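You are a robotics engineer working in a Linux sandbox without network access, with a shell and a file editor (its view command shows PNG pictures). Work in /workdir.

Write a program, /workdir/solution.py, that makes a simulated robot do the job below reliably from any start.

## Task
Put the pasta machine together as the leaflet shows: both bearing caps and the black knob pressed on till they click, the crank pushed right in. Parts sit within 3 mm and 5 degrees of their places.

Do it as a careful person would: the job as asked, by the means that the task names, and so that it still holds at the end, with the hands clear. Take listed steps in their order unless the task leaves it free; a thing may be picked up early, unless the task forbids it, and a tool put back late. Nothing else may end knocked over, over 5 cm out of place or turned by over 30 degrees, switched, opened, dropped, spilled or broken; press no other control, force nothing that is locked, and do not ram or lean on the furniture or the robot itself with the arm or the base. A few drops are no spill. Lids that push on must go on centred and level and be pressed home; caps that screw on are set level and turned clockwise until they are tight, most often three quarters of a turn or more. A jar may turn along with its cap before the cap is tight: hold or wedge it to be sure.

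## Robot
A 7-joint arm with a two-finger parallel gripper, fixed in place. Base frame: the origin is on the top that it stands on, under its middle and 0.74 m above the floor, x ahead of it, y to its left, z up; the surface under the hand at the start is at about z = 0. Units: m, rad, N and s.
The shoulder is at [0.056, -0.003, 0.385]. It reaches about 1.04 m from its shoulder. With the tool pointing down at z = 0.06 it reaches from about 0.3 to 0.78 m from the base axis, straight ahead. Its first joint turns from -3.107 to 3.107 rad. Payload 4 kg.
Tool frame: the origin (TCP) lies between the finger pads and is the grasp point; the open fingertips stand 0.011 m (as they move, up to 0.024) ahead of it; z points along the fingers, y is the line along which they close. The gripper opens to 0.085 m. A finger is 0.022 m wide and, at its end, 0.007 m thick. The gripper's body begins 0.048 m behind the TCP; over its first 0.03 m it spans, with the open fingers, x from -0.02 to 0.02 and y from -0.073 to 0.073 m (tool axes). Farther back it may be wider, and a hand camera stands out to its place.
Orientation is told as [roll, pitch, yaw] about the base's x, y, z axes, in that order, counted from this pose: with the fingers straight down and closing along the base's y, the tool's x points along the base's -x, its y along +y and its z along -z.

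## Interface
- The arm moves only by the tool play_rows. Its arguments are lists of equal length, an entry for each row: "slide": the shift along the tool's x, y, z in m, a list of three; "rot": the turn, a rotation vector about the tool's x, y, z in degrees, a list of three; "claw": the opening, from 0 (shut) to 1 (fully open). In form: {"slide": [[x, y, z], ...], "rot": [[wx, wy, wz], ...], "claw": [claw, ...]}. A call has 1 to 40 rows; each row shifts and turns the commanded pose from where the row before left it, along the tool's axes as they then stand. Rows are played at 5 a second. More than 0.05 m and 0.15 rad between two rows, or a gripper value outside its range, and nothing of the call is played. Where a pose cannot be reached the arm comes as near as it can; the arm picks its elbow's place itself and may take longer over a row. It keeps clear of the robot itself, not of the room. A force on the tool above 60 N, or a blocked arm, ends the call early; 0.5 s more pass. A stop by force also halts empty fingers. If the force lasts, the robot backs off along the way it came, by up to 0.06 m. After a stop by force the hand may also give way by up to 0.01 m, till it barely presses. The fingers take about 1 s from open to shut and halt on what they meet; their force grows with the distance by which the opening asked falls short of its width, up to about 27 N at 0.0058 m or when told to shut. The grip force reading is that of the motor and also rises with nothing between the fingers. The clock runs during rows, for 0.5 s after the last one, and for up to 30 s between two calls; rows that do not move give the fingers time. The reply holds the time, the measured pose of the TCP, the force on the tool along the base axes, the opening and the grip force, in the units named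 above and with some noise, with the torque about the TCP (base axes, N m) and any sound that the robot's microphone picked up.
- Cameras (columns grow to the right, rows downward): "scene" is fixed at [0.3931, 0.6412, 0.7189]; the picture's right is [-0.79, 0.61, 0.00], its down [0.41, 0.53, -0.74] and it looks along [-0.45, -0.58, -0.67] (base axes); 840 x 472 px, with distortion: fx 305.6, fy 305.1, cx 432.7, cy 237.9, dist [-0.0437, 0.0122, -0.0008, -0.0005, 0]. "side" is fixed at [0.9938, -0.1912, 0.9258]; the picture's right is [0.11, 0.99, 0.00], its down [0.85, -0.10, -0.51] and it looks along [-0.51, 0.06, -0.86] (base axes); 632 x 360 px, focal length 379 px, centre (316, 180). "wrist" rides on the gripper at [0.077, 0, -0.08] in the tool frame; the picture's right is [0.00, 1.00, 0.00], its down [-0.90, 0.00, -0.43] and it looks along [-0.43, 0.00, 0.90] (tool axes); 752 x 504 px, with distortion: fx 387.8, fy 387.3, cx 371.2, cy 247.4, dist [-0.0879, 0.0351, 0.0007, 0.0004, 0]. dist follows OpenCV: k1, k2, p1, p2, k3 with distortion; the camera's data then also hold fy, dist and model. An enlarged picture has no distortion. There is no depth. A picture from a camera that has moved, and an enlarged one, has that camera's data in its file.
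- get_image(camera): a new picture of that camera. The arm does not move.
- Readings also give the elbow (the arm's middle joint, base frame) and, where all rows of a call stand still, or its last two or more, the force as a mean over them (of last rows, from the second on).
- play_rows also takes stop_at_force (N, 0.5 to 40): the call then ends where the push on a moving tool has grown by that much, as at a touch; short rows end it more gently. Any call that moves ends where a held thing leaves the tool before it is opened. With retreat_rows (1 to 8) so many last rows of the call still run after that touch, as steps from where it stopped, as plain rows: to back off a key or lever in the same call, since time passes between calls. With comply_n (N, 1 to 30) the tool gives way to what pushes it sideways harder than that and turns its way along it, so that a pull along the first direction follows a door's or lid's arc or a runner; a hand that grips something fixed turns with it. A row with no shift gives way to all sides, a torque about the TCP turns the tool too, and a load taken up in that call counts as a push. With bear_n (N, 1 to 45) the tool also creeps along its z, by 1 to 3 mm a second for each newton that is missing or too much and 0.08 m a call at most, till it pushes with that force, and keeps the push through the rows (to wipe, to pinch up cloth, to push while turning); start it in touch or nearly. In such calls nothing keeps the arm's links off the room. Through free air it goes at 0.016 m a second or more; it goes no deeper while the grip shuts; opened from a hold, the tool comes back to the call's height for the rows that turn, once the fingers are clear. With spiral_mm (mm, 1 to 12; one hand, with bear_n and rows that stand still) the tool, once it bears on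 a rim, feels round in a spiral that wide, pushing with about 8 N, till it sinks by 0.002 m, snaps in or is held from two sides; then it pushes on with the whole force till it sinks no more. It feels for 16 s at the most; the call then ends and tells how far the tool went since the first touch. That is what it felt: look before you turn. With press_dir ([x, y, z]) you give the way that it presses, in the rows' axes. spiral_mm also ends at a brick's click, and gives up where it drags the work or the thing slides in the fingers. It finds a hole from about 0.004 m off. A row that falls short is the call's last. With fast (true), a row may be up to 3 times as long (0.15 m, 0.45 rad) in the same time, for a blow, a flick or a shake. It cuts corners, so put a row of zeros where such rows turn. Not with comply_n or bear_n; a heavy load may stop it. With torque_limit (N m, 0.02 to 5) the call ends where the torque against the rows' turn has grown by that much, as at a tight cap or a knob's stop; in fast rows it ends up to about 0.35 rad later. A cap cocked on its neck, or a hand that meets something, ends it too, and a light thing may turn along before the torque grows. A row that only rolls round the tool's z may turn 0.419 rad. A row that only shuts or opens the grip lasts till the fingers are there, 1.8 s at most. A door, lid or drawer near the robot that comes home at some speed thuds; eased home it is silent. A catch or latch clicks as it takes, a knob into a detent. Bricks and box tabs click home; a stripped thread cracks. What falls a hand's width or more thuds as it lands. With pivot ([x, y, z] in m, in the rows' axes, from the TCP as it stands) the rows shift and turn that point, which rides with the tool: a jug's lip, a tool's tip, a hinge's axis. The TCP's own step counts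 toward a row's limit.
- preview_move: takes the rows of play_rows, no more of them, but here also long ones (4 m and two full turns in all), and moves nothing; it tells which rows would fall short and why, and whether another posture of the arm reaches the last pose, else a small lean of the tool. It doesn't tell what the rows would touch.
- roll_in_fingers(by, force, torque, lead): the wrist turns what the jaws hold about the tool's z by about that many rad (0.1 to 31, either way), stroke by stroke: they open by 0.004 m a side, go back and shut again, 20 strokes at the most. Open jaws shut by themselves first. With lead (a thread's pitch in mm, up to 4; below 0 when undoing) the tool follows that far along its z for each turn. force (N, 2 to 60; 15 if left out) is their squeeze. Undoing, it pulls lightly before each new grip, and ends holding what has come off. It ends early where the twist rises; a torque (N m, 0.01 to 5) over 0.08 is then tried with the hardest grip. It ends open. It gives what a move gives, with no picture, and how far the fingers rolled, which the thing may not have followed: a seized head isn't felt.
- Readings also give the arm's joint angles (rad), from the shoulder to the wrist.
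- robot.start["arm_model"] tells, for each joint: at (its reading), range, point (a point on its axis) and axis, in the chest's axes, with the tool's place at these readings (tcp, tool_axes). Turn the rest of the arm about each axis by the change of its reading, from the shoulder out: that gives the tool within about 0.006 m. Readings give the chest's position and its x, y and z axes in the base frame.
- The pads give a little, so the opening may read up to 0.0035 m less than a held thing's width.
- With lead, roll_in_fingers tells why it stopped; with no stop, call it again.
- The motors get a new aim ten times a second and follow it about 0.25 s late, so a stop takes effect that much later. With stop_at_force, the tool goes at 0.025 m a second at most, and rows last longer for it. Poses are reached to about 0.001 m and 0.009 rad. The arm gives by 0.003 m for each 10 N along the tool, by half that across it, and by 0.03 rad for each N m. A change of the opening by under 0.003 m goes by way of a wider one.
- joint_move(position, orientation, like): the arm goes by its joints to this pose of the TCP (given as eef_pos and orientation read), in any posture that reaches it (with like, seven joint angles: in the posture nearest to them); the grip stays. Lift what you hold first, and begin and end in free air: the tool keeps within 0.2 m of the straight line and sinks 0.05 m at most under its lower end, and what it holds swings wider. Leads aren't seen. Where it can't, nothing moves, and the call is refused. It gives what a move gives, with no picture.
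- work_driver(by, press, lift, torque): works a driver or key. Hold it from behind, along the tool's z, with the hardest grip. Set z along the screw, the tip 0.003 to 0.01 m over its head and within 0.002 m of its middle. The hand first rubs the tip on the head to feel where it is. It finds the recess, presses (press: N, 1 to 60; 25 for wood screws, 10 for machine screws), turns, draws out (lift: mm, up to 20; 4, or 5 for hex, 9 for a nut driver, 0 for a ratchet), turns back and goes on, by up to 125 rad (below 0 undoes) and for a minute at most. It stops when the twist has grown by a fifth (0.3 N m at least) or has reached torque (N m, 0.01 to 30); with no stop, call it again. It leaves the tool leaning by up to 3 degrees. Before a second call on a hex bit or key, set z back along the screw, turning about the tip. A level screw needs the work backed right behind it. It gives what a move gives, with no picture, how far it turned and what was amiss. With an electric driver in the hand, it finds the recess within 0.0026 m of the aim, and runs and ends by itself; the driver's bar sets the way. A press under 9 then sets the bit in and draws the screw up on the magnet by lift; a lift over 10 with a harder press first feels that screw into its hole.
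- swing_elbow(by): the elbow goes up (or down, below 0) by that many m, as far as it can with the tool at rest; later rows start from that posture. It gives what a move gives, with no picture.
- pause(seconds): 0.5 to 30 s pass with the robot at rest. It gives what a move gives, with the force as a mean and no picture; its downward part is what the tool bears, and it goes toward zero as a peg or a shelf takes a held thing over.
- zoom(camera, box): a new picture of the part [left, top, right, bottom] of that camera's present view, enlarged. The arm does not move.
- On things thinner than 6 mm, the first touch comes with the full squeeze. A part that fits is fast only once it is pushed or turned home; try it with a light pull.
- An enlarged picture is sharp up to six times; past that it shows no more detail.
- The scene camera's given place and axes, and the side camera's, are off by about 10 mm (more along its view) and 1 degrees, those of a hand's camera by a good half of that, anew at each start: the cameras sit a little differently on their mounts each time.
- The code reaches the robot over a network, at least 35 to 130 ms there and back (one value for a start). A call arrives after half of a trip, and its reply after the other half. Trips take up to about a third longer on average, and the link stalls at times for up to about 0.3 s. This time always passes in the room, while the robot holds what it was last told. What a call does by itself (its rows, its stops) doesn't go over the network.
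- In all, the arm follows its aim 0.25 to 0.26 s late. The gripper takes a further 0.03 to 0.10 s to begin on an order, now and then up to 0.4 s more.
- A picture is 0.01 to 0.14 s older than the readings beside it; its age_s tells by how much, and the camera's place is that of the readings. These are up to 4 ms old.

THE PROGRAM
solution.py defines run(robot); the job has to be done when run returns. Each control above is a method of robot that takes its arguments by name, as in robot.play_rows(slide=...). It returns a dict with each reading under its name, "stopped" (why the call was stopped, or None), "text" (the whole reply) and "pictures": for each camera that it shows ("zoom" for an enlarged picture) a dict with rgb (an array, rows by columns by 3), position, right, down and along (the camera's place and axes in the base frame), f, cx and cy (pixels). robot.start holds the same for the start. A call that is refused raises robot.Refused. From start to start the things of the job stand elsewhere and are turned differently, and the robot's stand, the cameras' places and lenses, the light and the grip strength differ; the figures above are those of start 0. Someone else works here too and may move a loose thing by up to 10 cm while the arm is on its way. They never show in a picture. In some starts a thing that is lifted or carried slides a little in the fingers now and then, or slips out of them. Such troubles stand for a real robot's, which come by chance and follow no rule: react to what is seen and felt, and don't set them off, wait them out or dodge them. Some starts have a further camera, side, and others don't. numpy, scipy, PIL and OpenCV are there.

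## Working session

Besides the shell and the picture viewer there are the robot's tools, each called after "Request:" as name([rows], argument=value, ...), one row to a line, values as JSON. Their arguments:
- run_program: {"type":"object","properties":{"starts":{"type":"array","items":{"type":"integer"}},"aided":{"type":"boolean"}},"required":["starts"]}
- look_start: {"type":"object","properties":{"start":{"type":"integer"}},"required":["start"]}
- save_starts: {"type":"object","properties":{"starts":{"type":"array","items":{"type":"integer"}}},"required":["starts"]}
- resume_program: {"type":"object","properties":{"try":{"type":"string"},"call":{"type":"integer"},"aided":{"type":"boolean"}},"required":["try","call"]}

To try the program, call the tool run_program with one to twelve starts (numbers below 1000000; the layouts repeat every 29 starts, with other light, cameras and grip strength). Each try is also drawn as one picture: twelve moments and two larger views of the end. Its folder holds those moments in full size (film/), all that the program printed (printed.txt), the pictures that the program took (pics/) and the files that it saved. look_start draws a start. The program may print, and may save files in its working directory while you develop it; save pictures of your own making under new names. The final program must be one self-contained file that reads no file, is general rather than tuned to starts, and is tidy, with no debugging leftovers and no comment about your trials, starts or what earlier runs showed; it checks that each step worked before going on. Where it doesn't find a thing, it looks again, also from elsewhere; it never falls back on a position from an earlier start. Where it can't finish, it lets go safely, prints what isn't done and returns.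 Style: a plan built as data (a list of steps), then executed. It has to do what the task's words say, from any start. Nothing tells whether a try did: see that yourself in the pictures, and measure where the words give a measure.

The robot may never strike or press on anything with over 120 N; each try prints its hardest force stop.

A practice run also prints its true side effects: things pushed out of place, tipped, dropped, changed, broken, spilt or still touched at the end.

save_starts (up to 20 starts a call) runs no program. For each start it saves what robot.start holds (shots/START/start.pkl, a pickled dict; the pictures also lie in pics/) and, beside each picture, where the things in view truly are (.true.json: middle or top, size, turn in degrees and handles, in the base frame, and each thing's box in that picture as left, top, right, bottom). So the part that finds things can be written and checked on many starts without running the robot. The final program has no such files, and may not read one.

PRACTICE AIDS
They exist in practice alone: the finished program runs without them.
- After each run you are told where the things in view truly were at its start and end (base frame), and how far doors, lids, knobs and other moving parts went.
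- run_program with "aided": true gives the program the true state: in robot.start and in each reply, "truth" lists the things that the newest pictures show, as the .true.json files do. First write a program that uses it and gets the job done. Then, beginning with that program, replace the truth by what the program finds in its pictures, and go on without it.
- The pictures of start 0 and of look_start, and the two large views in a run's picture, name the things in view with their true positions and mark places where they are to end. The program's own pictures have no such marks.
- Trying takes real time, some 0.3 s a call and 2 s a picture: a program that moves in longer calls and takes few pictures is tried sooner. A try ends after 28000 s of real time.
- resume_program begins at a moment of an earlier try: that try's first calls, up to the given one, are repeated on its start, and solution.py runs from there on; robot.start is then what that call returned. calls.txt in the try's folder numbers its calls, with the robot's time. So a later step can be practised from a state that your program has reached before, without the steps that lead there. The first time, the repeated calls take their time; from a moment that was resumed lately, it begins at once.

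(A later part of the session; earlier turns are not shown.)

```bash
cd /workdir; cat src/60_plan.py src/65_hand.py
```

```text
# ---------------------------------------------------------------- the plan

EITHER_END = turn(Z, 0), turn(Z, 180)


def across(axis, width, *points):
    """Holds whose pads close along this axis on these points: each as axes whose y is that line, and the width."""
    line = turn(Z, 90), np.eye(4), turn(X, 90)
    return [(shift(*point) @ line[axis], width) for point in points]


def all_round(width, *points):
    """Holds on a rod that lies along x."""
    return [(shift(*point) @ turn(X, angle), width) for point in points for angle in range(0, 180, 15)]


@dataclass(frozen=True, eq=False)
class Kind:
    """A sort of part: how it looks, how it may lie, and how the fingers hold it."""
    name: str
    shape: Shape
    width: float                   # between the pads, mm
    hold: tuple                    # middle of the patch that the pads press on, mm
    depth: float                   # how far below that the fingertips may go, mm
    tilt: float = 15               # the tilt of the hand that shows the held part best, degrees
    sides: tuple = EITHER_END      # the sides from which the hand may take it
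    offsets: tuple = (0,)          # other holds along the part, mm
    lift: float = 10               # how far it is lifted straight off the table, mm
    rests: tuple = (np.eye(4),)    # how it lies ready on the table, then how else it may lie there
    twins: tuple = (0, 180)        # turns about its z that leave it looking the same, degrees
    weight: float = 0.4            # N
    spin: int = None               # the axis about which its turn does not matter
    holds: list = ()               # the holds by which it is taken up when it has fallen
    halfway: tuple = ()            # how it may lie between upside down and upright


@dataclass(frozen=True, eq=False)
class Step:
    title: str
    kind: Kind
    seat: np.ndarray               # the part's place in the frame's axes
    gates: tuple                   # how far from there it enters narrow places, mm
    slack: float = 8               # how far the fingers open there, mm
    leans: tuple = (np.eye(4),)    # how it may be held against that place when the fingers let go
    way: tuple = (0, 0, 1)         # the side that it comes from
    press: tuple = None            # finger gap and height for pressing on it, mm
    clicks: bool = False


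ON_ITS_SIDE = (turn(X, 90),)
ALL_ROUND = tuple(range(0, 360, 30))
CRANK_LYING = shift(z=5.1) @ turn(Y, -4.8) @ turn(X, -2.4)
CRANK_OVERTURNED = shift(z=5.1) @ turn(Y, -4.8) @ turn(X, 182.4)
TRAY = Kind('crumb tray', tray_shape(), 56, (0, 0, 15), 7, offsets=(0, 6, 12), halfway=ON_ITS_SIDE,
            holds=across(Y, 56, (0, 0, 10), (25, 0, 10), (50, 0, 10)) + across(Z, 19.7, (0, 22, 10), (40, 22, 10)))
SCRAPER = Kind('scraper', scraper_shape(), 16, (0, 0, 6), 4.5, tilt=5, offsets=(5,), halfway=ON_ITS_SIDE,
               holds=across(Y, 16, (0, 0, 5), (28, 0, 5), (55, 0, 5)) + across(Z, 16.4, (0, 0, 8.2), (28, 0, 8.2), (55, 0, 8.2))
               + across(X, 14.2, (83.7, 0, 23), (83.7, 0, 29)) + across(Y, 9.6, (83.7, 0, 14)))
ROLLER = Kind('steel roller', roller_shape(), 25, (0, 0, 0), 7, tilt=10, lift=20, rests=(shift(z=20.2), shift(z=12.5)), weight=2.8, spin=X,
              holds=all_round(25, (0, 0, 0), (20, 0, 0), (45, 0, 0)))
CAP = Kind('bearing cap', cap_shape(), 54, (0, 0, 23), 6.5, tilt=0, halfway=(turn(Y, 90),),
           holds=across(Y, 54, (0, 0, 22)) + across(X, 15.2, (0, 0, 22), (0, 16, 20)) + across(Z, 30, (0, 15, 15)))
HOPPER = Kind('hopper', hopper_shape(), 54, (0, 0, 45), 18, halfway=(turn(X, 79),),
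              holds=across(Y, 54, (0, 0, 42), (40, 0, 42)) + across(Y, 47, (0, 0, 18), (50, 0, 18))
              + across(X, 2.8, (70.5, 0, 36), (70.5, 8, 41), (70.5, -8, 41), (70.5, 0, 9)) + across(Z, 46, (0, 19, 23)))
LID = Kind('hopper lid', lid_shape(), 21.8, (0, 0, 25), 12, tilt=10,
           holds=across(Y, 21.8, (0, 0, 25)) + across(X, 21.8, (0, 0, 25)) + across(Y, 55.4, (0, 0, 9), (25, 0, 9), (50, 0, 9))
           + across(Z, 10.4, (28, 17, 5.2), (62, 0, 5.2)))
NOODLE = Kind('noodle attachment', noodle_shape(), 48, (0, 0, 37), 8, weight=5.4, halfway=ON_ITS_SIDE,
              holds=across(Y, 48, (0, 0, 34), (20, 0, 34), (0, 0, 14), (20, 0, 14)) + across(Z, 44.5, (0, 18, 22.2), (20, 18, 22.2)))
CRANK = Kind('crank', crank_shape(), 10, (35, 0, 0), 6, tilt=0, sides=(*EITHER_END, turn(X, 180), turn(Y, 180)),
             rests=(CRANK_LYING, CRANK_OVERTURNED), twins=(0,), weight=1,
             holds=all_round(10, (35, 0, 0)) + all_round(21, (98, 67.9, 0)) + across(X, 10, (55.8, 34, 0)) + across(Z, 10, (55.8, 34, 0)))
KNOB = Kind('gap knob', knob_shape(), 32, (0, 0, 12), 7, tilt=0, sides=tuple(turn(Z, yaw) for yaw in ALL_ROUND),
            twins=ALL_ROUND, spin=Z, halfway=ON_ITS_SIDE,
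            holds=across(Y, 32, (0, 0, 10)) + across(Z, 19.6, (0, 4, 9.8)))
PLAINEST_FIRST = TRAY, LID, NOODLE, HOPPER, ROLLER, SCRAPER, KNOB, CAP, CRANK

ON_PIN_TIPS = shift(z=27 + 12) @ turn(X, 19) @ shift(z=-27)
ARM_RAISED = tuple(shift(x=6) @ turn(X, side * angle) for angle in (90, 75, 60, 45) for side in (1, -1))
PLAN = [
    Step('crumb tray between the rails', TRAY, shift(0, 0, 10.1), (105, 3)),
    Step('rear scraper into its slots', SCRAPER, shift(0, 13.5, 65.9), (49,), slack=6, press=(0, 16.4)),
    Step('front scraper into its slots', SCRAPER, shift(0, -13.5, 65.9), (49,), slack=4, press=(0, 16.4)),
    Step('rear roller into its slots', ROLLER, shift(0, 13.5, 95), (32,), slack=6, press=(0, 12.5)),
    Step('front roller into its slots', ROLLER, shift(0, -13.5, 95), (32,), slack=5, press=(0, 12.5),
         leans=(turn(X, 48), turn(X, 55))),
    Step('left bearing cap on till it clicks', CAP, shift(-84.1, 0, 100.9), (13.5,), press=(30, 30), clicks=True),
    Step('right bearing cap on till it clicks', CAP, shift(84.1, 0, 100.9), (13.5,), press=(30, 30), clicks=True),
    Step('hopper onto the pins of the caps', HOPPER, shift(0, 0, 113), (12,)),
    Step('lid onto the hopper', LID, shift(0, 0, 152.2), (7,), press=(0, 32)),
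    Step('noodle attachment onto the front pins', NOODLE, shift(0, -72, 40), (6,), slack=6, press=(0, 37),
         leans=(ON_PIN_TIPS,)),
    Step('crank right into its socket', CRANK, shift(101, -13.5, 95) @ turn(X, -90), (18,), way=(1, 0, 0),
         leans=ARM_RAISED),
    Step('knob on till it clicks', KNOB, shift(-125, 0, 94.6), (12,), press=(0, 19.6), clicks=True),
]


# ---------------------------------------------------------------- moving among the things

FRAME, LEAFLET, ROLLER_REST, STAND = frame_shape(), leaflet_shape(), roller_rest_shape(), stand_shape()
TABLE, ROOM_BEHIND = 'table', 0.27
HEIGHTS = np.array([0.07, 0.09, 0.12, 0.15, 0.18, 0.21, 0.24, 0.28, 0.33, 0.40])
SIDESTEPS = [np.eye(4)] + [turn(Z, way) @ shift(x=far) @ turn(Z, -way)
                           for far in (10, 20, 35, 50, 70) for way in range(0, 360, 45)]


@dataclass(eq=False)
class Part:
    kind: Kind
    pose: np.ndarray

    @property
    def middle(self):
        return carry(self.pose, self.kind.shape.middle)

    @property
    def skin(self):
        return carry(self.pose, self.kind.shape.skin)

    def sits(self, seat, leeway=1):
        """Whether it has this pose, to within so many times the tolerance."""
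        offsets = np.array([to_vector(inv(self.pose @ turn(Z, twin)) @ seat) for twin in self.kind.twins]) / leeway
        if self.kind.spin is not None:
            offsets[:, 3 + self.kind.spin] = 0
        return np.any((norm(offsets[:, :3], axis=1) < 2.5 * MM) & (np.degrees(norm(offsets[:, 3:], axis=1)) < 4.2))

    def coincides(self, other, tolerance):
        """Whether the two are alike and fill the same space, to within so many mm."""
        return self.kind is other.kind and cKDTree(self.skin).query(other.skin)[0].max() < tolerance * MM


@dataclass(eq=False)
class Grip:
    cost: float
    pose: np.ndarray               # the tool's, in the part's axes
    width: float                   # between the pads, mm
    opening: float                 # between the pads as they come, mm

    def clears(self, shape):
        """Whether the open hand can come to this grip without touching the shape."""
        points = hand_skin(round(self.opening))
        return all(shape.distance(carry(self.pose @ shift(z=-back), points), 3 * MM) > 2 * MM for back in (0, 12, 24))


def levelled(kind, T):
    """The pose of a round part, spun so that its y is level and its z is as upright as can be."""
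    if kind.spin is None:
        return T
    return max((T @ turn(kind.spin, angle) for angle in range(360)), key=lambda U: U[Z, Z] + U[Z, X] - abs(U[Z, Y]))


def grounded(kind, T):
    """The pose, turned like this one, in which a part lies on the table with its middle over the origin."""
    return pose(-np.r_[carry(T, kind.shape.middle)[:2], carry(T, kind.shape.hull)[:, Z].min()]) @ T


class Bench:
    """What is known to be where: the frame, the leaflet, the loose parts, and the steps whose parts are fitted."""

    def __init__(self):
        self.frame = self.leaflet = self.roller_rest = self.table = None
        self.loose, self.fitted = [], []
        self.astray = []               # parts that fell, or were otherwise not where they should be, as last known

    def things(self, *without):
        placed = [(shape, shape, T) for shape, T in ((FRAME, self.frame), (LEAFLET, self.leaflet),
                                                     (ROLLER_REST, self.roller_rest), (STAND, np.eye(4)))]
        placed += [(part, part.kind.shape, part.pose) for part in self.loose]
        placed += [(step, step.kind.shape, self.frame @ step.seat) for step in self.fitted]
        return [(shape, T) for thing, shape, T in placed if T is not None and thing not in without]

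    def clearance(self, points, *without):
        """How far the points stay from the table, the wall behind it and the things on it, in mm up to 30."""
        lowest = points[:, Z].min()
        least = 30 * MM if TABLE in without else min(lowest + 5 * MM * (lowest > 0), 30 * MM)
        if self.frame is not None:
            least = min(least, ROOM_BEHIND - ((points - SHOULDER) @ self.frame[:3, Y]).max())
        for shape, T in self.things(*without):
            margin = 8 * MM if shape is LEAFLET else 0
            least = shape.distance(carry(inv(T), points), least + margin) - margin
        return least / MM

    def hand_room(self, tool, gap, *without):
        points = carry(tool, hand_skin(round(gap)))
        return self.clearance(np.vstack([points, forearm(tool)]) if wrist_of(tool)[Z] < 0.34 else points, *without)

    def free_spots(self, part):
        """Places for a part within the stretch of table where things lay at first; near and roomy ones come first."""
        (axes, low, high), spots = self.table, []
        footprint = carry(grounded(part.kind, part.kind.rests[0]), part.kind.shape.skin)[::3] * [1, 1, 0]
        for x, y, yaw in itertools.product(*np.linspace(low, high, 19).T, range(0, 360, 30)):
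            spot = pose((x, y, 0)) @ turn(Z, yaw)
            points = carry(spot, footprint)
            inside = min((points[:, :2] - low).min(), (high - points[:, :2]).min()) / MM
            if inside > 0:
                spot, points = axes @ spot, carry(axes, points)
                room = min(self.clearance(np.vstack([points + 0.005 * UP, points + 0.055 * UP]), part, TABLE), inside + 15)
                if room > 14:
                    spots.append((norm((spot[:3, 3] - part.middle)[:2]) + 2 * abs(norm(spot[:3, 3]) - 0.5) - room / 70, spot))
        return [spot for _, spot in sorted(spots, key=lambda option: option[0])]

    def open_seats(self, kind):
        return [self.frame @ step.seat for step in PLAN if step.kind is kind and step not in self.fitted]

    def could_be(self, part):
        """Whether a part could lie like this: clear of the other things, or else about where it belongs."""
        return self.clearance(part.skin) > -5 or any(part.sits(seat, 6) for seat in self.open_seats(part.kind))

    def beyond(self, places):
        """How far these places lie in front of the stretch of table where things lay at first, or out of the arm's reach."""
        axes, low, _ = self.table
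        return np.maximum(low[Y] - 0.05 - carry(inv(axes), places)[:, Y], norm(places[:, :2], axis=1) - 0.95).clip(0)

    def wanted(self, kind):
        return sum(step.kind is kind and step not in self.fitted for step in PLAN)

    def lose(self, part):
        self.loose = [other for other in self.loose if other is not part]
        self.astray.append(part)

    @contextlib.contextmanager
    def instead(self, part, stand_in):
        """For a while, reckons with another part in place of this one."""
        loose, self.loose = self.loose, [*(other for other in self.loose if other is not part), stand_in]
        try:
            yield stand_in
        finally:
            self.loose = loose

    def update(self, seen):
        """Takes in the parts that a survey has seen. One that may be a fallen part only gives a lead."""
        for kind in PLAINEST_FIRST:
            known, alike = ([part for part in parts if part.kind is kind] for parts in (self.loose, seen))
            new = [part for part in alike if not any(part.coincides(other, 10) for other in known)]
            gone = [part for part in known if not any(part.coincides(other, 10) for other in alike)]
            if any(part.kind is kind for part in self.astray):
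                self.astray += new
            else:
                self.loose = [part for part in self.loose if part not in gone[:len(new)]] + new
        if self.table is None and seen:
            extent = carry(inv(self.frame), np.vstack([carry(self.frame, FRAME.hull), *(part.skin for part in seen)]))
            self.table = self.frame, extent[:, :2].min(0), extent[:, :2].max(0) + [0, 0.1]
        rollers = [part.pose for part in seen if part.kind is ROLLER]
        if len(rollers) == 2 and abs(apart(*rollers)[0] - 60) < 5:
            self.roller_rest = flat(pose(np.mean(rollers, 0)[:3, 3], rollers[0][:3, :3]))


@functools.cache
def hand_skin(gap):
    return skin(hand_solids(gap))


@functools.cache
def hand_corners(gap):
    return np.vstack(hand_solids(gap)) * MM


def view_of(target, heading, tilt, distance):
    """The tool pose whose camera looks at the target, standing on its `heading` side."""
    return (pose(target) @ turn(Z, heading) @ TOOL_DOWN @ turn(Y, tilt - CAMERA_TILT) @ shift(z=-distance)
            @ turn(Y, CAMERA_TILT) @ pose(-CAMERA_AT))


class Hand(Arm):
    """The arm with its camera and the part that it holds, keeping clear of what is on the bench."""

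    def __init__(self, robot, bench):
        super().__init__(robot)
        self.bench, self.mount = bench, np.eye(4)
        self.held = self.in_hand = self.width = None

    def photo(self):
        reply = self.robot.get_image(camera='wrist')
        self.listen(reply)
        return Picture(reply['pictures']['wrist'], self.tool, self.gap, self.mount)

    def room(self, tool):
        room = self.bench.hand_room(tool, self.gap)
        if self.held:
            room = min(room, self.bench.clearance(carry(tool @ self.in_hand, self.held.kind.shape.skin)))
        return room

    def keeps(self, room, path):
        return all(self.room(T) >= room for T in path)

    def way_out(self, start):
        """The nearest pose beside this one from which the hand can rise, and the room that it has on the way."""
        here = self.room(start)
        for room in (8, min(here, 8) - 2, min(here, 8) - 4):
            for aside in SIDESTEPS:
                beside = aside @ start
                if (self.keeps(room, straight(beside, raised(beside, 0.28), 10))
                        and self.keeps(min(room, here - 1), straight(start, beside, 5))
                        and reachable(beside) >= reachable(start)):
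                    return beside, room
        return start, -np.inf

    def travel(self, goal):
        """Goes up, across and down to the goal, by the shortest such way that is clear of everything."""
        if self.room(goal) < -3:
            raise NoWay('there is no room for the hand')
        for lowest, room in ((0, 15), (0.2, 15), (0.27, 6)):
            with contextlib.suppress(NoWay):
                for up, down in self.ways(goal, lowest, room):
                    note('travel', up[-1][Z,3], down[-1][Z,3], self.joints, joints_for(down[-1]))
                    self.go([T for T in up[1:] if T[Z, 3] > self.aim[Z, 3] - MM])
                    if self.can_swing(self.joints, down[-1], room / 3):
                        self.swing(joints_for(down[-1]))
                        return self.go(down[-2::-1])
        raise NoWay('there is no clear way')

    def ways(self, goal, lowest, room):
        """Paths up from here and up from the goal, between whose tops the arm can swing; the lowest come first."""
        ups, downs = ([path for path in self.ways_up(start) if path[-1][Z, 3] > lowest] for start in (self.aim, goal))
        downs = [down for down in downs if reachable(*down[::-1], leeway=0.08)]
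        for up, down in sorted(itertools.product(ups, downs), key=lambda way: way[0][-1][Z, 3] + way[1][-1][Z, 3]):
            if up[-1][Z, 3] > self.aim[Z, 3] - MM and self.can_swing(postures(up, self.joints)[-1], down[-1], room):
                yield up, down

    def ways_up(self, start):
        """The clear paths from a pose, by way of one beside it, up to each of the heights."""
        beside, room = self.way_out(start)
        paths = [[start] + straight(start, beside, 8) * (not np.allclose(start, beside))]
        for height in HEIGHTS[HEIGHTS > start[Z, 3] + 0.01]:
            rise = straight(paths[-1][-1], raised(beside, height))
            if not self.keeps(room, rise):
                break
            paths.append(paths[-1] + rise)
        return paths

    def can_swing(self, joints, goal, room):
        across = swung(joints, joints_for(goal))
        low = min(T[Z, 3] for T in across) < 0.06 and apart(across[0], goal)[0] > 30
        return not low and self.keeps(room, across)

    def rise(self):
        beside = self.way_out(self.aim)[0]
        self.play(straight(self.aim, beside, 8) + straight(beside, raised(beside, 0.3)))
        self.aim = self.tool

    def shift_by(self, offset, pace=8):
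        self.go(straight(self.aim, pose(offset * MM) @ self.aim, pace))

    def look_from(self, views):
        """A picture from the first of these tool poses that the open hand can take."""
        for T in views:
            if reachable(T) and self.bench.hand_room(T, 85) > 16:
                self.travel(T)
                self.fingers(85)
                return self.photo()
        raise NoWay('there is no place to look from')

    def look_at_held(self):
        """Takes a picture and brings the pose of the part in the fingers up to date, if enough of it shows."""
        picture, kind, before = self.photo(), self.held.kind, self.tool @ self.in_hand
        axes = self.tool @ shift(z=finger_reach(self.width) - 7)
        with contextlib.suppress(Trouble):
            found, support = confirm([picture], kind.shape, before, self.bench.things(), axes, HELD_STILL, IN_HAND)
            note('held', Part(kind, found), picture, support, to_vector(inv(axes) @ found @ inv(before) @ axes), self.gap, self.reply['contact_force'])
            if support > 0.35:
                self.in_hand = inv(self.tool) @ found
        return picture

    def draw_out(self, distance):
        """Draws the held part out of where it lies: upward if that way is clear, else along the roomiest line."""
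        def crowding(way):
            rooms = np.array([self.room(pose(way * far * MM) @ self.aim) for far in steps])
            return np.sum(np.maximum(np.minimum(steps / 3, 4) - rooms, 0) + 3 * np.maximum(-rooms, 0)) + 2 * (1 - way[Z])
        steps = distance * np.array([0.15, 0.3, 0.5, 0.75, 1])
        ways = [UP] if crowding(UP) < 3 else sorted([UP, *directions(120)[:56]], key=crowding)
        start = self.aim
        for way in ways[:4]:
            goal = pose(way * distance * MM) @ start
            stopped = self.feel(goal, 5, 16)
            note('draw out', way, distance, stopped, self.reply['contact_force'], self.room(self.aim))
            if not stopped:
                return
            self.play(straight(self.aim, start, 4))
        raise Trouble('it is stuck')

    def put_down(self):
        """Lowers the held part onto whatever is under it and lets go."""
        height = carry(self.tool @ self.in_hand, self.held.kind.shape.hull)[:, Z].min()
        self.feel(pose(-UP * (height + 3 * MM)) @ self.aim, 4, 6)
        self.bench.lose(Part(self.held.kind, self.tool @ self.in_hand))
        self.let_go(12, 40)

    def let_go(self, slack, distance=20):
        """Opens the fingers a little and draws them off."""
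        self.fingers(self.width + slack)
        note('open', self.gap, self.reply['contact_force'], self.reply['text'])
        self.held = None
        self.shift_by(-distance * self.aim[:3, Z], 7)
```

```bash
cd /workdir; sed -n 1,300p src/70_job.py
```

```text
# ---------------------------------------------------------------- taking stock

# Each view is a target in the frame's axes, a heading away from the robot, a tilt and a distance.
OVERVIEWS = [((-200, 0, 0), 0, 25, 560), ((180, 0, 0), 0, 10, 560)]
FAR_VIEWS = [((0, -15, 60), 35, 15, 420), ((0, -15, 60), -20, 0, 290), ((0, -15, 60), -75, 10, 330)]
NEAR_VIEWS = [((0, -40, 50), -70, -20, 170), ((-90, 0, 100), -120, 0, 150), ((90, -10, 100), -120, 0, 150),
              ((90, -10, 100), 70, 10, 140), ((-90, 0, 100), 70, 10, 140), ((0, -40, 50), 120, -20, 180)]
REGIONS = [(0, -120, 0), (-250, -110, 0), (230, -110, 0), (230, 100, 0), (0, 120, 0), (-250, 100, 0)]
SEARCH_VIEWS = [(region, 0, 20, 380) for region in REGIONS]
FROM_ALL_SIDES = (-135, -10), (-65, -15), (0, 25), (0, -10), (65, -15), (135, -10)


class Stocktaker:
    """Looks over the table and tells the bench what is where."""

    def __init__(self, hand):
        self.hand, self.bench = hand, hand.bench
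        self.tint, self.measured = None, False

    def views(self, views):
        """Pictures from these views, or from poses like them; views that cannot be had are left out."""
        pictures = []
        for target, heading, tilt, distance in views:
            target = carry(self.bench.frame, np.array(target) * MM)
            poses = [view_of(target, bearing(target - SHOULDER) + heading, tilt + lean, distance + more)
                     for lean in (0, -15, 15, -25, 30) for more in (0, 25, 50, 100, -50)]
            with contextlib.suppress(NoWay):
                pictures.append(self.hand.look_from(poses))
        return pictures

    def find_frame(self):
        """Makes sure from high above that the frame is where it was, or else finds it."""
        bench, pictures = self.bench, []
        for heading in (0, -25, 25):
            target = carry(pose(SHOULDER * [1, 1, 0]) @ turn(Z, heading), np.array([0.38, 0, 0]))
            pictures.append(self.hand.look_from([view_of(target, heading, 25, 680)]))
            if self.tint is None:
                self.tint = table_tint(pictures[0])
            if bench.frame is not None:
                found, support = refine(pictures, FRAME, bench.frame, bench.things(FRAME), bench.frame, ON_TABLE)
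                note('frame check', support, apart(found, bench.frame))
                if support > 0.6:
                    if apart(found, bench.frame)[0] > 2.5 or apart(found, bench.frame)[1] > 1:
                        bench.frame, self.measured = found, False
                    return pictures
            found = Survey(pictures, self.tint, [(STAND, np.eye(4))]).find(FRAME)
            if found is not None:
                bench.frame, self.measured = found, False
                return pictures
        raise Trouble('the frame was not found')

    def measure_frame(self, pictures, earlier=()):
        """Sets the frame's pose and the camera's mount from these pictures, and corrects earlier ones by it."""
        bench, hand = self.bench, self.hand
        frame, mount, support = calibrate(pictures, FRAME, bench.frame, bench.things(FRAME), hand.mount)
        note('frame', len(pictures), frame, to_vector(mount), support)
        if support < 0.45:
            raise Trouble('the views of the frame do not agree')
        bench.frame, hand.mount = frame, mount
        for picture in earlier:
            picture.pose = picture.stated @ mount

    def survey(self, pictures):
        """The parts that lie ready on the table."""
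        bench = self.bench
        survey = Survey(pictures, self.tint, bench.things(LEAFLET, *bench.loose))
        leaflet = survey.find(LEAFLET)
        bench.leaflet = bench.leaflet if leaflet is None else leaflet
        found = [(kind, survey.find(kind.shape, kind.rests, 180 if 180 in kind.twins else 360))
                 for kind in PLAINEST_FIRST for _ in range(bench.wanted(kind))]
        return [Part(kind, T) for kind, T in found if T is not None]

    def take_stock(self):
        """Measures the frame, and lists the loose parts."""
        bench = self.bench
        pictures, far = [*self.find_frame(), *self.views(OVERVIEWS)], []
        if not self.measured:
            far = self.views(FAR_VIEWS)
            self.measure_frame(far, pictures)
        seen = self.survey(pictures + far)
        if not bench.loose and (bench.leaflet is None or len(seen) + len(bench.astray) < len(PLAN) - len(bench.fitted)):
            seen = self.survey(pictures + far + self.views(SEARCH_VIEWS))
        bench.update(seen)
        note('stock', *bench.loose, 'astray', *bench.astray)
        if not self.measured:
            self.measure_frame(far + self.views(NEAR_VIEWS))
            self.measured = True

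    def look_round(self, kind, place, distance, hints=()):
        """The likeliest poses of a part near this place, as seen from all sides."""
        bench = self.bench
        target = carry(inv(bench.frame), place) / MM
        with bench.instead(None, Part(kind, hints[0])) if hints else contextlib.nullcontext():
            pictures = self.views([(target, heading, tilt, distance) for heading, tilt in FROM_ALL_SIDES])
        if not pictures:
            return []
        hints = [*hints, *(seat for seat in bench.open_seats(kind) if norm((seat[:3, 3] - place)[:2]) < 0.15)]
        found = sightings(Survey(pictures, self.tint, bench.things()), kind.shape, place, bench.beyond, hints)
        for s in found[:4]: note('sighting', Part(kind, s.pose), s.evidence, s.share, bench.clearance(Part(kind, s.pose).skin), *pictures[:2 * (s is found[0])])
        return [sighting for sighting in found if sighting.evidence > 15 and bench.could_be(Part(kind, sighting.pose))]

    def hunt(self, kind):
        """Finds a part that may lie anyhow: first where it was last known to be, then all over the table."""
        bench, searched = self.bench, []
        leads = [(part.middle, [part.pose]) for part in reversed(bench.astray) if part.kind is kind]
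        for place, hints in leads + [(carry(bench.frame, np.array(region) * MM), []) for region in REGIONS]:
            if all(norm((place - other)[:2]) > 0.09 for other in searched):
                searched.append(place)
                found = self.look_round(kind, place * [1, 1, 0] + 0.03 * UP, 320, hints)
                hints = [sighting.pose for sighting in found if sighting.share > 0.2][:3]
                closer = self.look_round(kind, Part(kind, hints[0]).middle, 200, hints) if hints else []
                if closer and closer[0].share > 0.3:
                    bench.astray = [part for part in bench.astray if part.kind is not kind]
                    bench.loose.append(Part(kind, levelled(kind, closer[0].pose)))
                    return bench.loose[-1]
        raise Missing('it was not found')


# ---------------------------------------------------------------- carrying out the plan

ATTEMPTS, SEARCHES = 14, 3
APPROACH = 28
HANGING_LOOSE = shift(x=8) @ turn(Z, 4)
NUDGES = [(0, 0, 0), (0, 0, 0), (0, 0.8, 0), (0, -0.8, 0), (0.8, 0, 0.8), (-0.8, 0, -0.8)]


def usual_grips(part):
    """The grips by which a part is put in."""
    kind = part.kind
    for side, tilt, offset in itertools.product(kind.sides, range(-60, 65, 5), kind.offsets):
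        T = shift(*kind.hold) @ side @ shift(x=offset) @ TOOL_DOWN @ turn(Y, tilt)
        slants = np.array([np.radians(tilt), np.arccos(np.clip(-(part.pose @ T)[Z, Z], -1, 1))])
        if np.abs(slants).max() < 1.1:
            past = np.min((kind.depth - 11 * np.abs(np.sin(slants))) / np.cos(slants))
            T = T @ shift(z=past - finger_reach(kind.width))
            yield Grip(abs(tilt - kind.tilt) / 10 + abs(offset) / 10 + strain(part.pose @ T), T, kind.width, kind.width + 14)


def any_grips(part):
    """The grips by which a part may be taken up, however it lies, with the hand clear of the table."""
    kind = part.kind
    for (line, width), twin, angle, side in itertools.product(kind.holds, kind.twins, range(0, 360, 10), EITHER_END):
        axes = turn(Z, twin) @ line @ turn(Y, angle) @ side
        slant = np.degrees(np.arccos(np.clip(-(part.pose @ axes)[Z, Z], -1, 1)))
        for past in (12, 8, 4, 1, -2) if slant < 78 else ():
            T = axes @ shift(z=past - finger_reach(width))
            if min(carry(part.pose @ T, hand_corners(gap))[:, Z].min() for gap in (width, width + 12)) > 1.2 * MM:
                lever = norm(np.cross(line[:3, 3] - kind.shape.middle, line[:3, Y])) / MM
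                cost = (12 - past) ** 2 / 50 + lever * (1 + kind.weight) / 40 + (slant / 40) ** 2
                yield Grip(cost, T, width, width + 10)


def release(kind, rest, grip):
    """The cost of setting a part down so that it comes to this rest, and the pose in which to let go of it.

    Where the hand would meet the table, the part is tilted on an edge, but less than would topple it.
    """
    body, hand = carry(rest, kind.shape.hull), carry(rest @ grip.pose, hand_corners(grip.opening))
    back, tilts = -(rest @ grip.pose)[:3, Z], np.radians(np.arange(0, 91, 3))
    heading = turn(Z, bearing(back))[:3, :3]
    ups = np.outer(np.cos(tilts), UP) + np.outer(np.sin(tilts), heading[:, X])
    lowest, slants = (body @ ups.T).min(0), np.degrees(np.arccos(np.clip(ups @ back, -1, 1)))
    heights, middles = np.maximum(lowest - (hand @ ups.T).min(0) + MM, 0), ups @ carry(rest, kind.shape.middle) - lowest
    toppling = tilts[1 + np.argmax(np.diff(middles[1:], append=0) < 0)]
    falls = heights + middles - middles[0]
    costs = (4 * (tilts > 0) + 9 * (tilts / toppling) ** 2 + heights / (2 * MM) + falls / MM * (2 + kind.weight) / 40
             + (slants / 50) ** 2 + 99 * ((slants > 78) | (tilts > toppling)))
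    i = costs.argmin()
    edge = body[(body @ ups[i]).argmin()]
    tipped = from_vector(np.r_[edge * [1, 1, 0] + heights[i] * UP, -tilts[i] * heading[:, Y]]) @ pose(-edge)
    return costs[i], tipped @ rest


@dataclass(eq=False)
class Landing:
    """A way for a part to lie on the table after it has been set down."""
    rest: np.ndarray
    cost: float = 0                # of what is then left to do till it lies ready
    onward: list = ()              # the grips that do it, in the axes of the spot where it lies


def landings(part):
    """The ways in which a part may be set down: ready, or else so that one more move makes it ready."""
    kind = part.kind
    found = [Landing(grounded(kind, rest)) for rest in kind.rests]
    ready = [landing.rest for landing in found]
    for rest, twins in ((part.pose, (0,)), *((side, kind.twins) for side in kind.halfway)):
        rest = grounded(kind, rest)
        options = sorted(((grip.cost + min(release(kind, goal, grip)[0] for goal in ready), grip)
                          for grip in any_grips(Part(kind, rest))), key=lambda option: option[0])
        options = list(itertools.islice((option for option in options if option[1].clears(kind.shape)), 12))
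        if options:
            least = min(options[0][0], 60)
            onward = [replace(grip, pose=rest @ grip.pose) for cost, grip in options if cost < options[0][0] + 2]
            found += [Landing(rest @ turn(Z, twin), 3 + least, onward) for twin in twins]
    return found


class Job:
    def __init__(self, robot):
        self.bench = Bench()
        self.hand = Hand(robot, self.bench)
        self.stocktaker = Stocktaker(self.hand)
        self.tried = []

    # -------- picking up and setting down

    def misgiving(self, part, grip):
        """A cost for each grip like this one that has been tried in vain, so that others get their turn."""
        likes = [turn(Z, twin) @ grip.pose @ side for twin in part.kind.twins for side in EITHER_END]
        unlike = [min(norm((T - tried)[:3] / [1.4, 1.4, 1.4, 0.025]) for T in likes) for tried in self.tried]
        return 5 * np.exp(-np.square(unlike)).sum()

    def room_for(self, part, grip):
        """How far the open hand stays from the things round the part as it comes to grip it, in mm."""
        tool = part.pose @ grip.pose
        return min(self.bench.hand_room(tool @ shift(z=-back), grip.opening - 2, part) for back in (0, 14, APPROACH))

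    def fitting_grip(self, step, part):
        """The grip that suits both taking the part and putting it in, and the pose in which it goes in; or None."""
        bench, least, best = self.bench, np.inf, None
        back = pose(bench.frame[:3, :3] @ step.way * 30 * MM)
        seats = [(rank, step.seat @ lean @ turn(Z, twin)) for rank, lean in enumerate(step.leans) for twin in step.kind.twins]
        options = [(grip.cost + rank + strain(bench.frame @ seat @ grip.pose) + self.misgiving(part, grip), grip, seat)
                   for grip in usual_grips(part) if reachable(part.pose @ grip.pose) for rank, seat in seats]
        for cost, grip, seat in sorted(options, key=lambda option: option[0]):
            tool = bench.frame @ seat @ grip.pose
            if cost < least and reachable(back @ tool) and within_reach(tool) and within_reach(part.pose @ grip.pose):
                here, there = self.room_for(part, grip), bench.hand_room(tool, grip.width + step.slack, part)
                cost += max(0, 6 - here) + max(0, 7 - there) / 2
                if here > 0 and there > -3 and cost < least:
                    least, best = cost, (grip, seat)
        note('grip', least, best and self.room_for(part, best[0]), best and best[0].pose, best and joints_for(part.pose @ best[0].pose), best and joints_for(bench.frame @ best[1] @ best[0].pose))
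        return best


    def can_take(self, part, grip):
        return within_reach(part.pose @ grip.pose) and self.room_for(part, grip) > 4

    def places(self, step, part, grip, landing, spots):
        """Where to let go of a part held this way so that the work can go on, and how it should then lie."""
        bench, shape, tipped = self.bench, part.kind.shape, release(part.kind, landing.rest, grip)[1]
        roomy = (spot for spot in spots if reachable(T := spot @ tipped @ grip.pose) and strain(T) < 1.7 and within_reach(T)
                 and all(bench.clearance(carry(spot @ U, shape.skin), part, TABLE) > 8 for U in (tipped, landing.rest))
                 and all(bench.hand_room(pose(UP * 4 * MM) @ T @ shift(z=-back), grip.opening, part) > 8 for back in (0, 40)))
        for spot in itertools.islice(roomy, 40 if landing.onward else 20):
            with bench.instead(part, Part(part.kind, spot @ landing.rest)) as stand_in:
                if landing.onward:
                    suits = any(self.can_take(stand_in, replace(g, pose=inv(landing.rest) @ g.pose)) for g in landing.onward)
                else:
                    suits = self.fitting_grip(step, stand_in)
            if suits:
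                yield spot @ tipped, spot @ landing.rest

    def righting_grip(self, step, part):
        """The grip that brings a part nearest to lying ready."""
        spots, goals, options, clear = self.bench.free_spots(part), landings(part), [], []
        for grip in any_grips(part):
            if reachable(tool := part.pose @ grip.pose):
                cost = grip.cost + strain(tool) + self.misgiving(part, grip)
                options += [(cost + goal.cost + release(part.kind, goal.rest, grip)[0], grip, goal) for goal in goals]
        for cost, grip, goal in sorted(options, key=lambda option: option[0]):
            if cost > 99 or sum(option[0] < cost for option in clear) >= 30:
                break
            if sum(option[2] is goal for option in clear if option[0] < cost) < 10 and grip.clears(part.kind.shape):
                if within_reach(part.pose @ grip.pose) and (room := self.room_for(part, grip)) > 0:
                    clear.append((cost + max(0, 4 - room) ** 2 / 2, grip, goal))
        for cost, grip, goal in sorted(clear, key=lambda option: option[0]):
            if any(self.places(step, part, grip, goal, spots)):
                note('righting', part, len(options), cost, grip.cost, grip.pose, grip.width, self.room_for(part, grip), goal.rest, goal.cost, release(part.kind, goal.rest, grip)[1])
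                return grip
        self.bench.lose(part)
        raise Trouble('there is no way to hold it')

    def look_at(self, part, picture):
        """Brings the pose of a loose part up to date, unless other things hide it."""
        shape, others, middle = part.kind.shape, self.bench.things(part), pose(part.middle)
        if not in_view(picture, shape, part.pose, others):
            return
        found = refine([picture], shape, part.pose, others, middle, ON_TABLE)[0]
        backing = Match(picture, shape, found, others, 4).backing(flat(found))
        note('look', Part(part.kind, found), picture, backing, to_vector(inv(middle) @ found @ inv(part.pose) @ middle))
        if backing < 0.42 or norm(carry(found, shape.middle) - part.middle) > 8 * MM:
            raise Trouble('it is not where it was')
        part.pose = found

    def reach_for(self, part, grip):
        """Closes the fingers on a loose part."""
        hand = self.hand

        def tool(back=0):
            return part.pose @ grip.pose @ shift(z=-back)

        self.look_at(part, hand.look_from(aside @ raised(pose(UP * up * MM) @ tool(100 - up), 0)
                                          for aside in SIDESTEPS for up in (40, 70, 100)))
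        hand.fingers(grip.opening)
        hand.travel(tool(APPROACH))
        hand.settle(tool(APPROACH), 1.0)
```

```bash
cd /workdir; sed -n 300,600p src/70_job.py
```

```text
        hand.settle(tool(APPROACH), 1.0)
        self.look_at(part, hand.photo())
        self.tried.append(grip.pose)
        if not hand.feel(tool(), 4, 6):
            hand.settle(tool(), 0.8, 2)
        elif apart(hand.tool, tool())[0] > 2.5:
            hand.play(straight(hand.aim, tool(APPROACH), 6))
            raise Trouble('the fingers met something on their way')
        hand.fingers(0)
        note('closed', hand.gap, hand.reply['grasp_force'], hand.reply['contact_force'], to_vector(inv(tool()) @ hand.tool))
        if not max(grip.width - 7, 0.5) < hand.gap < grip.width + 4:
            hand.fingers(grip.opening)
            hand.play(straight(hand.aim, tool(APPROACH), 6))
            raise Trouble('the fingers did not close on it')

    def pick(self, part, grip):
        hand, bench = self.hand, self.bench
        try:
            self.reach_for(part, grip)
        except Trouble:
            bench.lose(part)
            raise
        bench.loose.remove(part)
        hand.held, hand.in_hand, hand.width, hand.clicked = part, inv(hand.tool) @ part.pose, grip.width, False
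        if bench.clearance(part.skin + UP * part.kind.lift * MM) > 6:
            hand.shift_by(UP * part.kind.lift, 6)
        else:
            hand.draw_out(45)
        hand.look_at_held()

    def bring_to_free_spot(self, step):
        """Brings the held part over a place for it. Gives the pose in which to let go, and how it should then lie."""
        hand = self.hand
        part, grip = Part(hand.held.kind, hand.tool @ hand.in_hand), Grip(0, inv(hand.in_hand), hand.width, hand.width + 10)
        spots = self.bench.free_spots(part)
        options = [(goal.cost + release(part.kind, goal.rest, grip)[0], goal) for goal in landings(part)]
        for cost, goal in sorted(options, key=lambda option: option[0]):
            for tipped, lying in self.places(step, part, grip, goal, spots) if cost < 99 else ():
                with contextlib.suppress(NoWay):
                    hand.travel(pose(UP * 20 * MM) @ tipped @ grip.pose)
                    return tipped, lying, not goal.onward and max(apart(tipped, lying)) < 2
        hand.put_down()
        raise Trouble('there is no place to set it down')

    def set_aside(self, step):
        """Sets the held part down on a free spot, lying as nearly ready as the grip allows."""
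        hand, bench = self.hand, self.bench
        tipped, lying, ready = self.bring_to_free_spot(step)
        part = Part(hand.held.kind, lying)
        hand.look_at_held()
        hand.feel(pose(UP * 4 * MM) @ tipped @ inv(hand.in_hand), 4, 6)
        hand.feel(pose(UP * -3 * MM * (max(apart(tipped, lying)) < 2)) @ tipped @ inv(hand.in_hand), 1.2, 5)
        note('aside', ready, tipped, hand.tool @ hand.in_hand, hand.reply['text'])
        bench.loose.append(part)
        hand.let_go(10, 20 if ready else 45)
        if not ready:
            hand.rise()
            bench.lose(part)

    # -------- putting in

    def follow_frame(self, pictures, others):
        """Checks that the frame is still there, and follows it if it has been shifted a little."""
        bench = self.bench
        found, support = confirm(pictures, FRAME, bench.frame, others, bench.frame, STANDING_STILL, ON_TABLE)
        note('local', to_vector(inv(bench.frame) @ found), support)
        distance, angle = apart(found, bench.frame)
        if support < 0.5:
            self.stocktaker.measured = False
            raise Trouble('the frame is not where it was')
        if distance > 1 or angle > 0.5:
            bench.frame = found

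    def put_in(self, step, seat):
        """Brings the held part through the step's gates to its seat, by sight and by touch."""
        hand, bench = self.hand, self.bench

        def tool_for(distance, nudge=(0, 0, 0)):
            return bench.frame @ shift(*(np.multiply(step.way, distance) + nudge)) @ seat @ inv(hand.in_hand)

        def distance():
            return (inv(bench.frame) @ hand.tool @ hand.in_hand - seat)[:3, 3] @ step.way / MM

        def enters(gate, nudge):
            hand.feel(tool_for(gate + 4), 4, 7)
            hand.look_at_held()
            hand.settle(tool_for(gate + 2, nudge))
            before = hand.in_hand
            hand.feel(tool_for(gate - 4, nudge), 1.2, 7)
            hand.look_at_held()
            note('entered', gate, to_vector(inv(bench.frame @ seat) @ hand.tool @ hand.in_hand), hand.reply['text'])
            return apart(before, hand.in_hand)[1] < 1.5 and distance() < max(gate - 2.5, 2.5)

        def sinks():
            if distance() > 5:
                hand.feel(tool_for(3), 4, 7)
            for pace, force in ((1, 7), (0.6, 4), (0.6, 8)):
                hand.feel(tool_for(-2.5), pace, force)
                hand.look_at_held()
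                note('down', to_vector(inv(bench.frame @ seat) @ hand.tool @ hand.in_hand), hand.reply['text'])
                if distance() < 2.8 or hand.clicked:
                    return True
            return distance() < 5

        hand.travel(tool_for(step.gates[0] + 14))
        picture = hand.look_at_held()
        self.follow_frame([picture], [*bench.things(FRAME), (step.kind.shape, hand.tool @ hand.in_hand)])
        try:
            if not all(any(enters(gate, nudge) for nudge in NUDGES) for gate in step.gates) or not sinks():
                raise Trouble('it does not go in')
        except Trouble:
            hand.play(straight(hand.aim, tool_for(step.gates[0] + 14), 4))
            raise
        bench.fitted.append(step)
        hand.let_go(step.slack)


    # -------- pushing home and checking

    def press(self, step, force):
        """Presses on the middle of a fitted part with the fingertips."""
        hand, seat, (gap, height) = self.hand, self.bench.frame @ step.seat, step.press
        poses = [(abs(tilt) / 5, seat @ shift(z=height) @ side @ TOOL_DOWN @ turn(Y, tilt) @ shift(z=-finger_reach(gap)))
                 for side in step.kind.sides for tilt in range(-20, 25, 5)]
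        poses = [(cost + strain(T) + apart(T, hand.aim)[1] / 60, T) for cost, T in poses
                 if within_reach(T) and self.bench.hand_room(T, gap, step) > 1]
        if not poses:
            raise Trouble('there is no room to press on it')
        top = min(poses, key=lambda option: option[0])[1]
        over = pose(UP * 12 * MM) @ top
        if apart(hand.aim, over)[0] > 25 or apart(hand.aim, over)[1] > 12:
            hand.travel(pose(UP * 25 * MM) @ top)
        hand.fingers(gap)
        hand.settle(over, 1, 1)
        hand.feel(pose(UP * -0.6 * force * MM) @ top, 1, force)
        note('press', to_vector(inv(top) @ hand.tool), hand.reply['contact_force'], hand.reply['text'])
        hand.go(straight(hand.aim, over, 8))

    def push_crank_in(self, step):
        """Takes the hanging crank at its bend, which sets its arm upright, lifts it level and pushes it right in."""
        hand, bench = self.hand, self.bench
        part = self.inspect(step, HANGING_LOOSE)
        seat = bench.frame @ step.seat
        hanging = part.pose @ turn(X, -np.degrees(to_vector(inv(seat) @ part.pose)[3]))
        grips = [shift(52, 18, 0) @ turn(X, -90) @ turn(Z, heading) @ turn(Y, tilt) @ shift(z=-finger_reach(10))
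                 for heading in (0, 180) for tilt in (0, -10, 10, -20, 20)]
        grips = [T for T in grips if within_reach(hanging @ T) and bench.hand_room(seat @ T, 40, step) > 3]
        if not grips:
            raise Trouble('there is no room to push it')
        grip = min(grips, key=lambda T: strain(hanging @ T))
        hand.travel(pose(UP * 0.05) @ hanging @ grip)
        hand.fingers(40)
        hand.feel(hanging @ grip, 4, 6)
        hand.settle(hanging @ grip)
        hand.fingers(0)
        note('regrip', hand.gap, hand.reply['contact_force'], inv(bench.frame) @ hanging)
        if abs(hand.gap - CRANK.width) < 4:
            level = seat @ inv(hanging) @ hand.tool
            hand.settle(pose(seat[:3, X] * (inv(seat) @ hanging)[X, 3]) @ level, 0.5, 2)
            hand.feel(pose(seat[:3, X] * -6 * MM) @ level, 0.7, 8)
            note('pushed', to_vector(inv(seat) @ hand.tool @ inv(level) @ seat), hand.reply['contact_force'], hand.reply['text'])
        hand.fingers(18)
        hand.shift_by(-20 * hand.aim[:3, Z], 7)

    def disown(self, step):
        """Counts the step's part as astray, unless it has clicked on."""
        if not self.hand.clicked:
            self.bench.fitted.remove(step)
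            self.bench.lose(Part(step.kind, self.bench.frame @ step.seat))

    def inspect(self, step, offset=np.eye(4)):
        """The part at the step's place, or at this offset from it, as seen from above and from the front."""
        hand, bench, shape = self.hand, self.bench, step.kind.shape
        middle = carry(bench.frame @ step.seat, shape.middle)
        pictures = []
        for headings, tilts in (((0, 180), (10, 0, 20)), ((-90, -65, -115), (-20, -10))):
            views = [(rank / 4, view_of(middle, bearing(bench.frame[:3, X]) + heading, tilt, distance))
                     for rank, (distance, tilt) in enumerate(itertools.product((180, 220, 260), tilts)) for heading in headings]
            views.sort(key=lambda view: view[0] + np.abs(joints_for(view[1]) - hand.joints).max() / 4)
            pictures.append(hand.look_from(T for _, T in views))
        self.follow_frame(pictures, bench.things(FRAME))
        seat = bench.frame @ step.seat @ offset
        found, support = confirm(pictures, shape, seat, bench.things(step), seat, SITTING, ASKEW)
        if support < 0.55:
            found, support = refine(pictures, shape, seat, bench.things(step), seat, 1.5 * ASKEW)
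        note('seated', Part(step.kind, found), *pictures, support, to_vector(inv(seat) @ found))
        if support < 0.55:
            self.disown(step)
            raise Trouble('it is not to be seen at its place')
        return Part(step.kind, found)


    def drive_home(self, step):
        if step.kind is CRANK:
            self.push_crank_in(step)
        for _ in range(2):
            if step.clicks and not self.hand.clicked:
                self.press(step, 40)
        if step.clicks and not self.hand.clicked:
            raise Trouble('no click was heard')
        if self.inspect(step).sits(self.bench.frame @ step.seat):
            return
        if step.press:
            self.press(step, 8)
            if self.inspect(step).sits(self.bench.frame @ step.seat):
                return
        if step.kind is not CRANK:
            self.disown(step)
        raise Trouble('it does not sit in its place')

    # -------- the steps


    def fetch(self, kind):
        """The part of this kind to take next. One that has gone astray comes first."""
        bench = self.bench
        parts = [part for part in bench.loose if part.kind is kind]
        if len(parts) < bench.wanted(kind):
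            return self.stocktaker.hunt(kind)
        return min(parts, key=lambda part: norm(part.pose[:3, 3]))

    def advance(self, step):
        """Does the step, or else brings its part to where it can be done from. Tells whether the step is done."""
        bench = self.bench
        if step not in bench.fitted:
            part = self.fetch(step.kind)
            if part.sits(bench.frame @ step.seat, 6 if step.kind is CRANK else 1):
                bench.loose.remove(part)
                bench.fitted.append(step)
                self.hand.clicked = False
            elif choice := self.fitting_grip(step, part):
                self.pick(part, choice[0])
                self.tried.pop()
                self.put_in(step, choice[1])
            else:
                self.pick(part, self.righting_grip(step, part))
                self.set_aside(step)
                return False
        self.drive_home(step)
        return True

    def free_hand(self, step):
        """Sets down whatever the hand holds and rises clear of the table."""
        if self.hand.held:
            self.set_aside(step)
        self.hand.rise()

    def carry_out(self, step):
        """Tries the step, taking stock anew after any trouble. Gives the trouble that remained, if any."""
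        hand, trouble, searches, self.tried = self.hand, None, 0, []
        for _ in range(ATTEMPTS):
            try:
                if trouble or not self.stocktaker.measured:
                    self.free_hand(step)
                    self.stocktaker.take_stock()
                trouble = None
                if self.advance(step):
                    return None
            except Trouble as error:
                note('TROUBLE', str(error), self.hand.reply['text'])
                trouble, searches = error, searches + isinstance(error, Missing)
                if isinstance(error, Slip) and hand.held:
                    self.bench.lose(Part(hand.held.kind, hand.tool @ hand.in_hand))
                    hand.held = None
                if searches == SEARCHES:
                    break
        return trouble or Trouble('it could not be turned the right way up')


def run(robot):
    job = Job(robot)
    for index, step in enumerate(PLAN):
        note('STEP', step.title)
        trouble = job.carry_out(step)
        if trouble:
            print(f'Not done: {step.title} ({trouble}).')
            for later in PLAN[index + 1:]:
                print(f'Not done: {later.title}.')
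            break
    else:
        print('The pasta machine is put together.')
    with contextlib.suppress(Trouble):
        job.free_hand(step)
```

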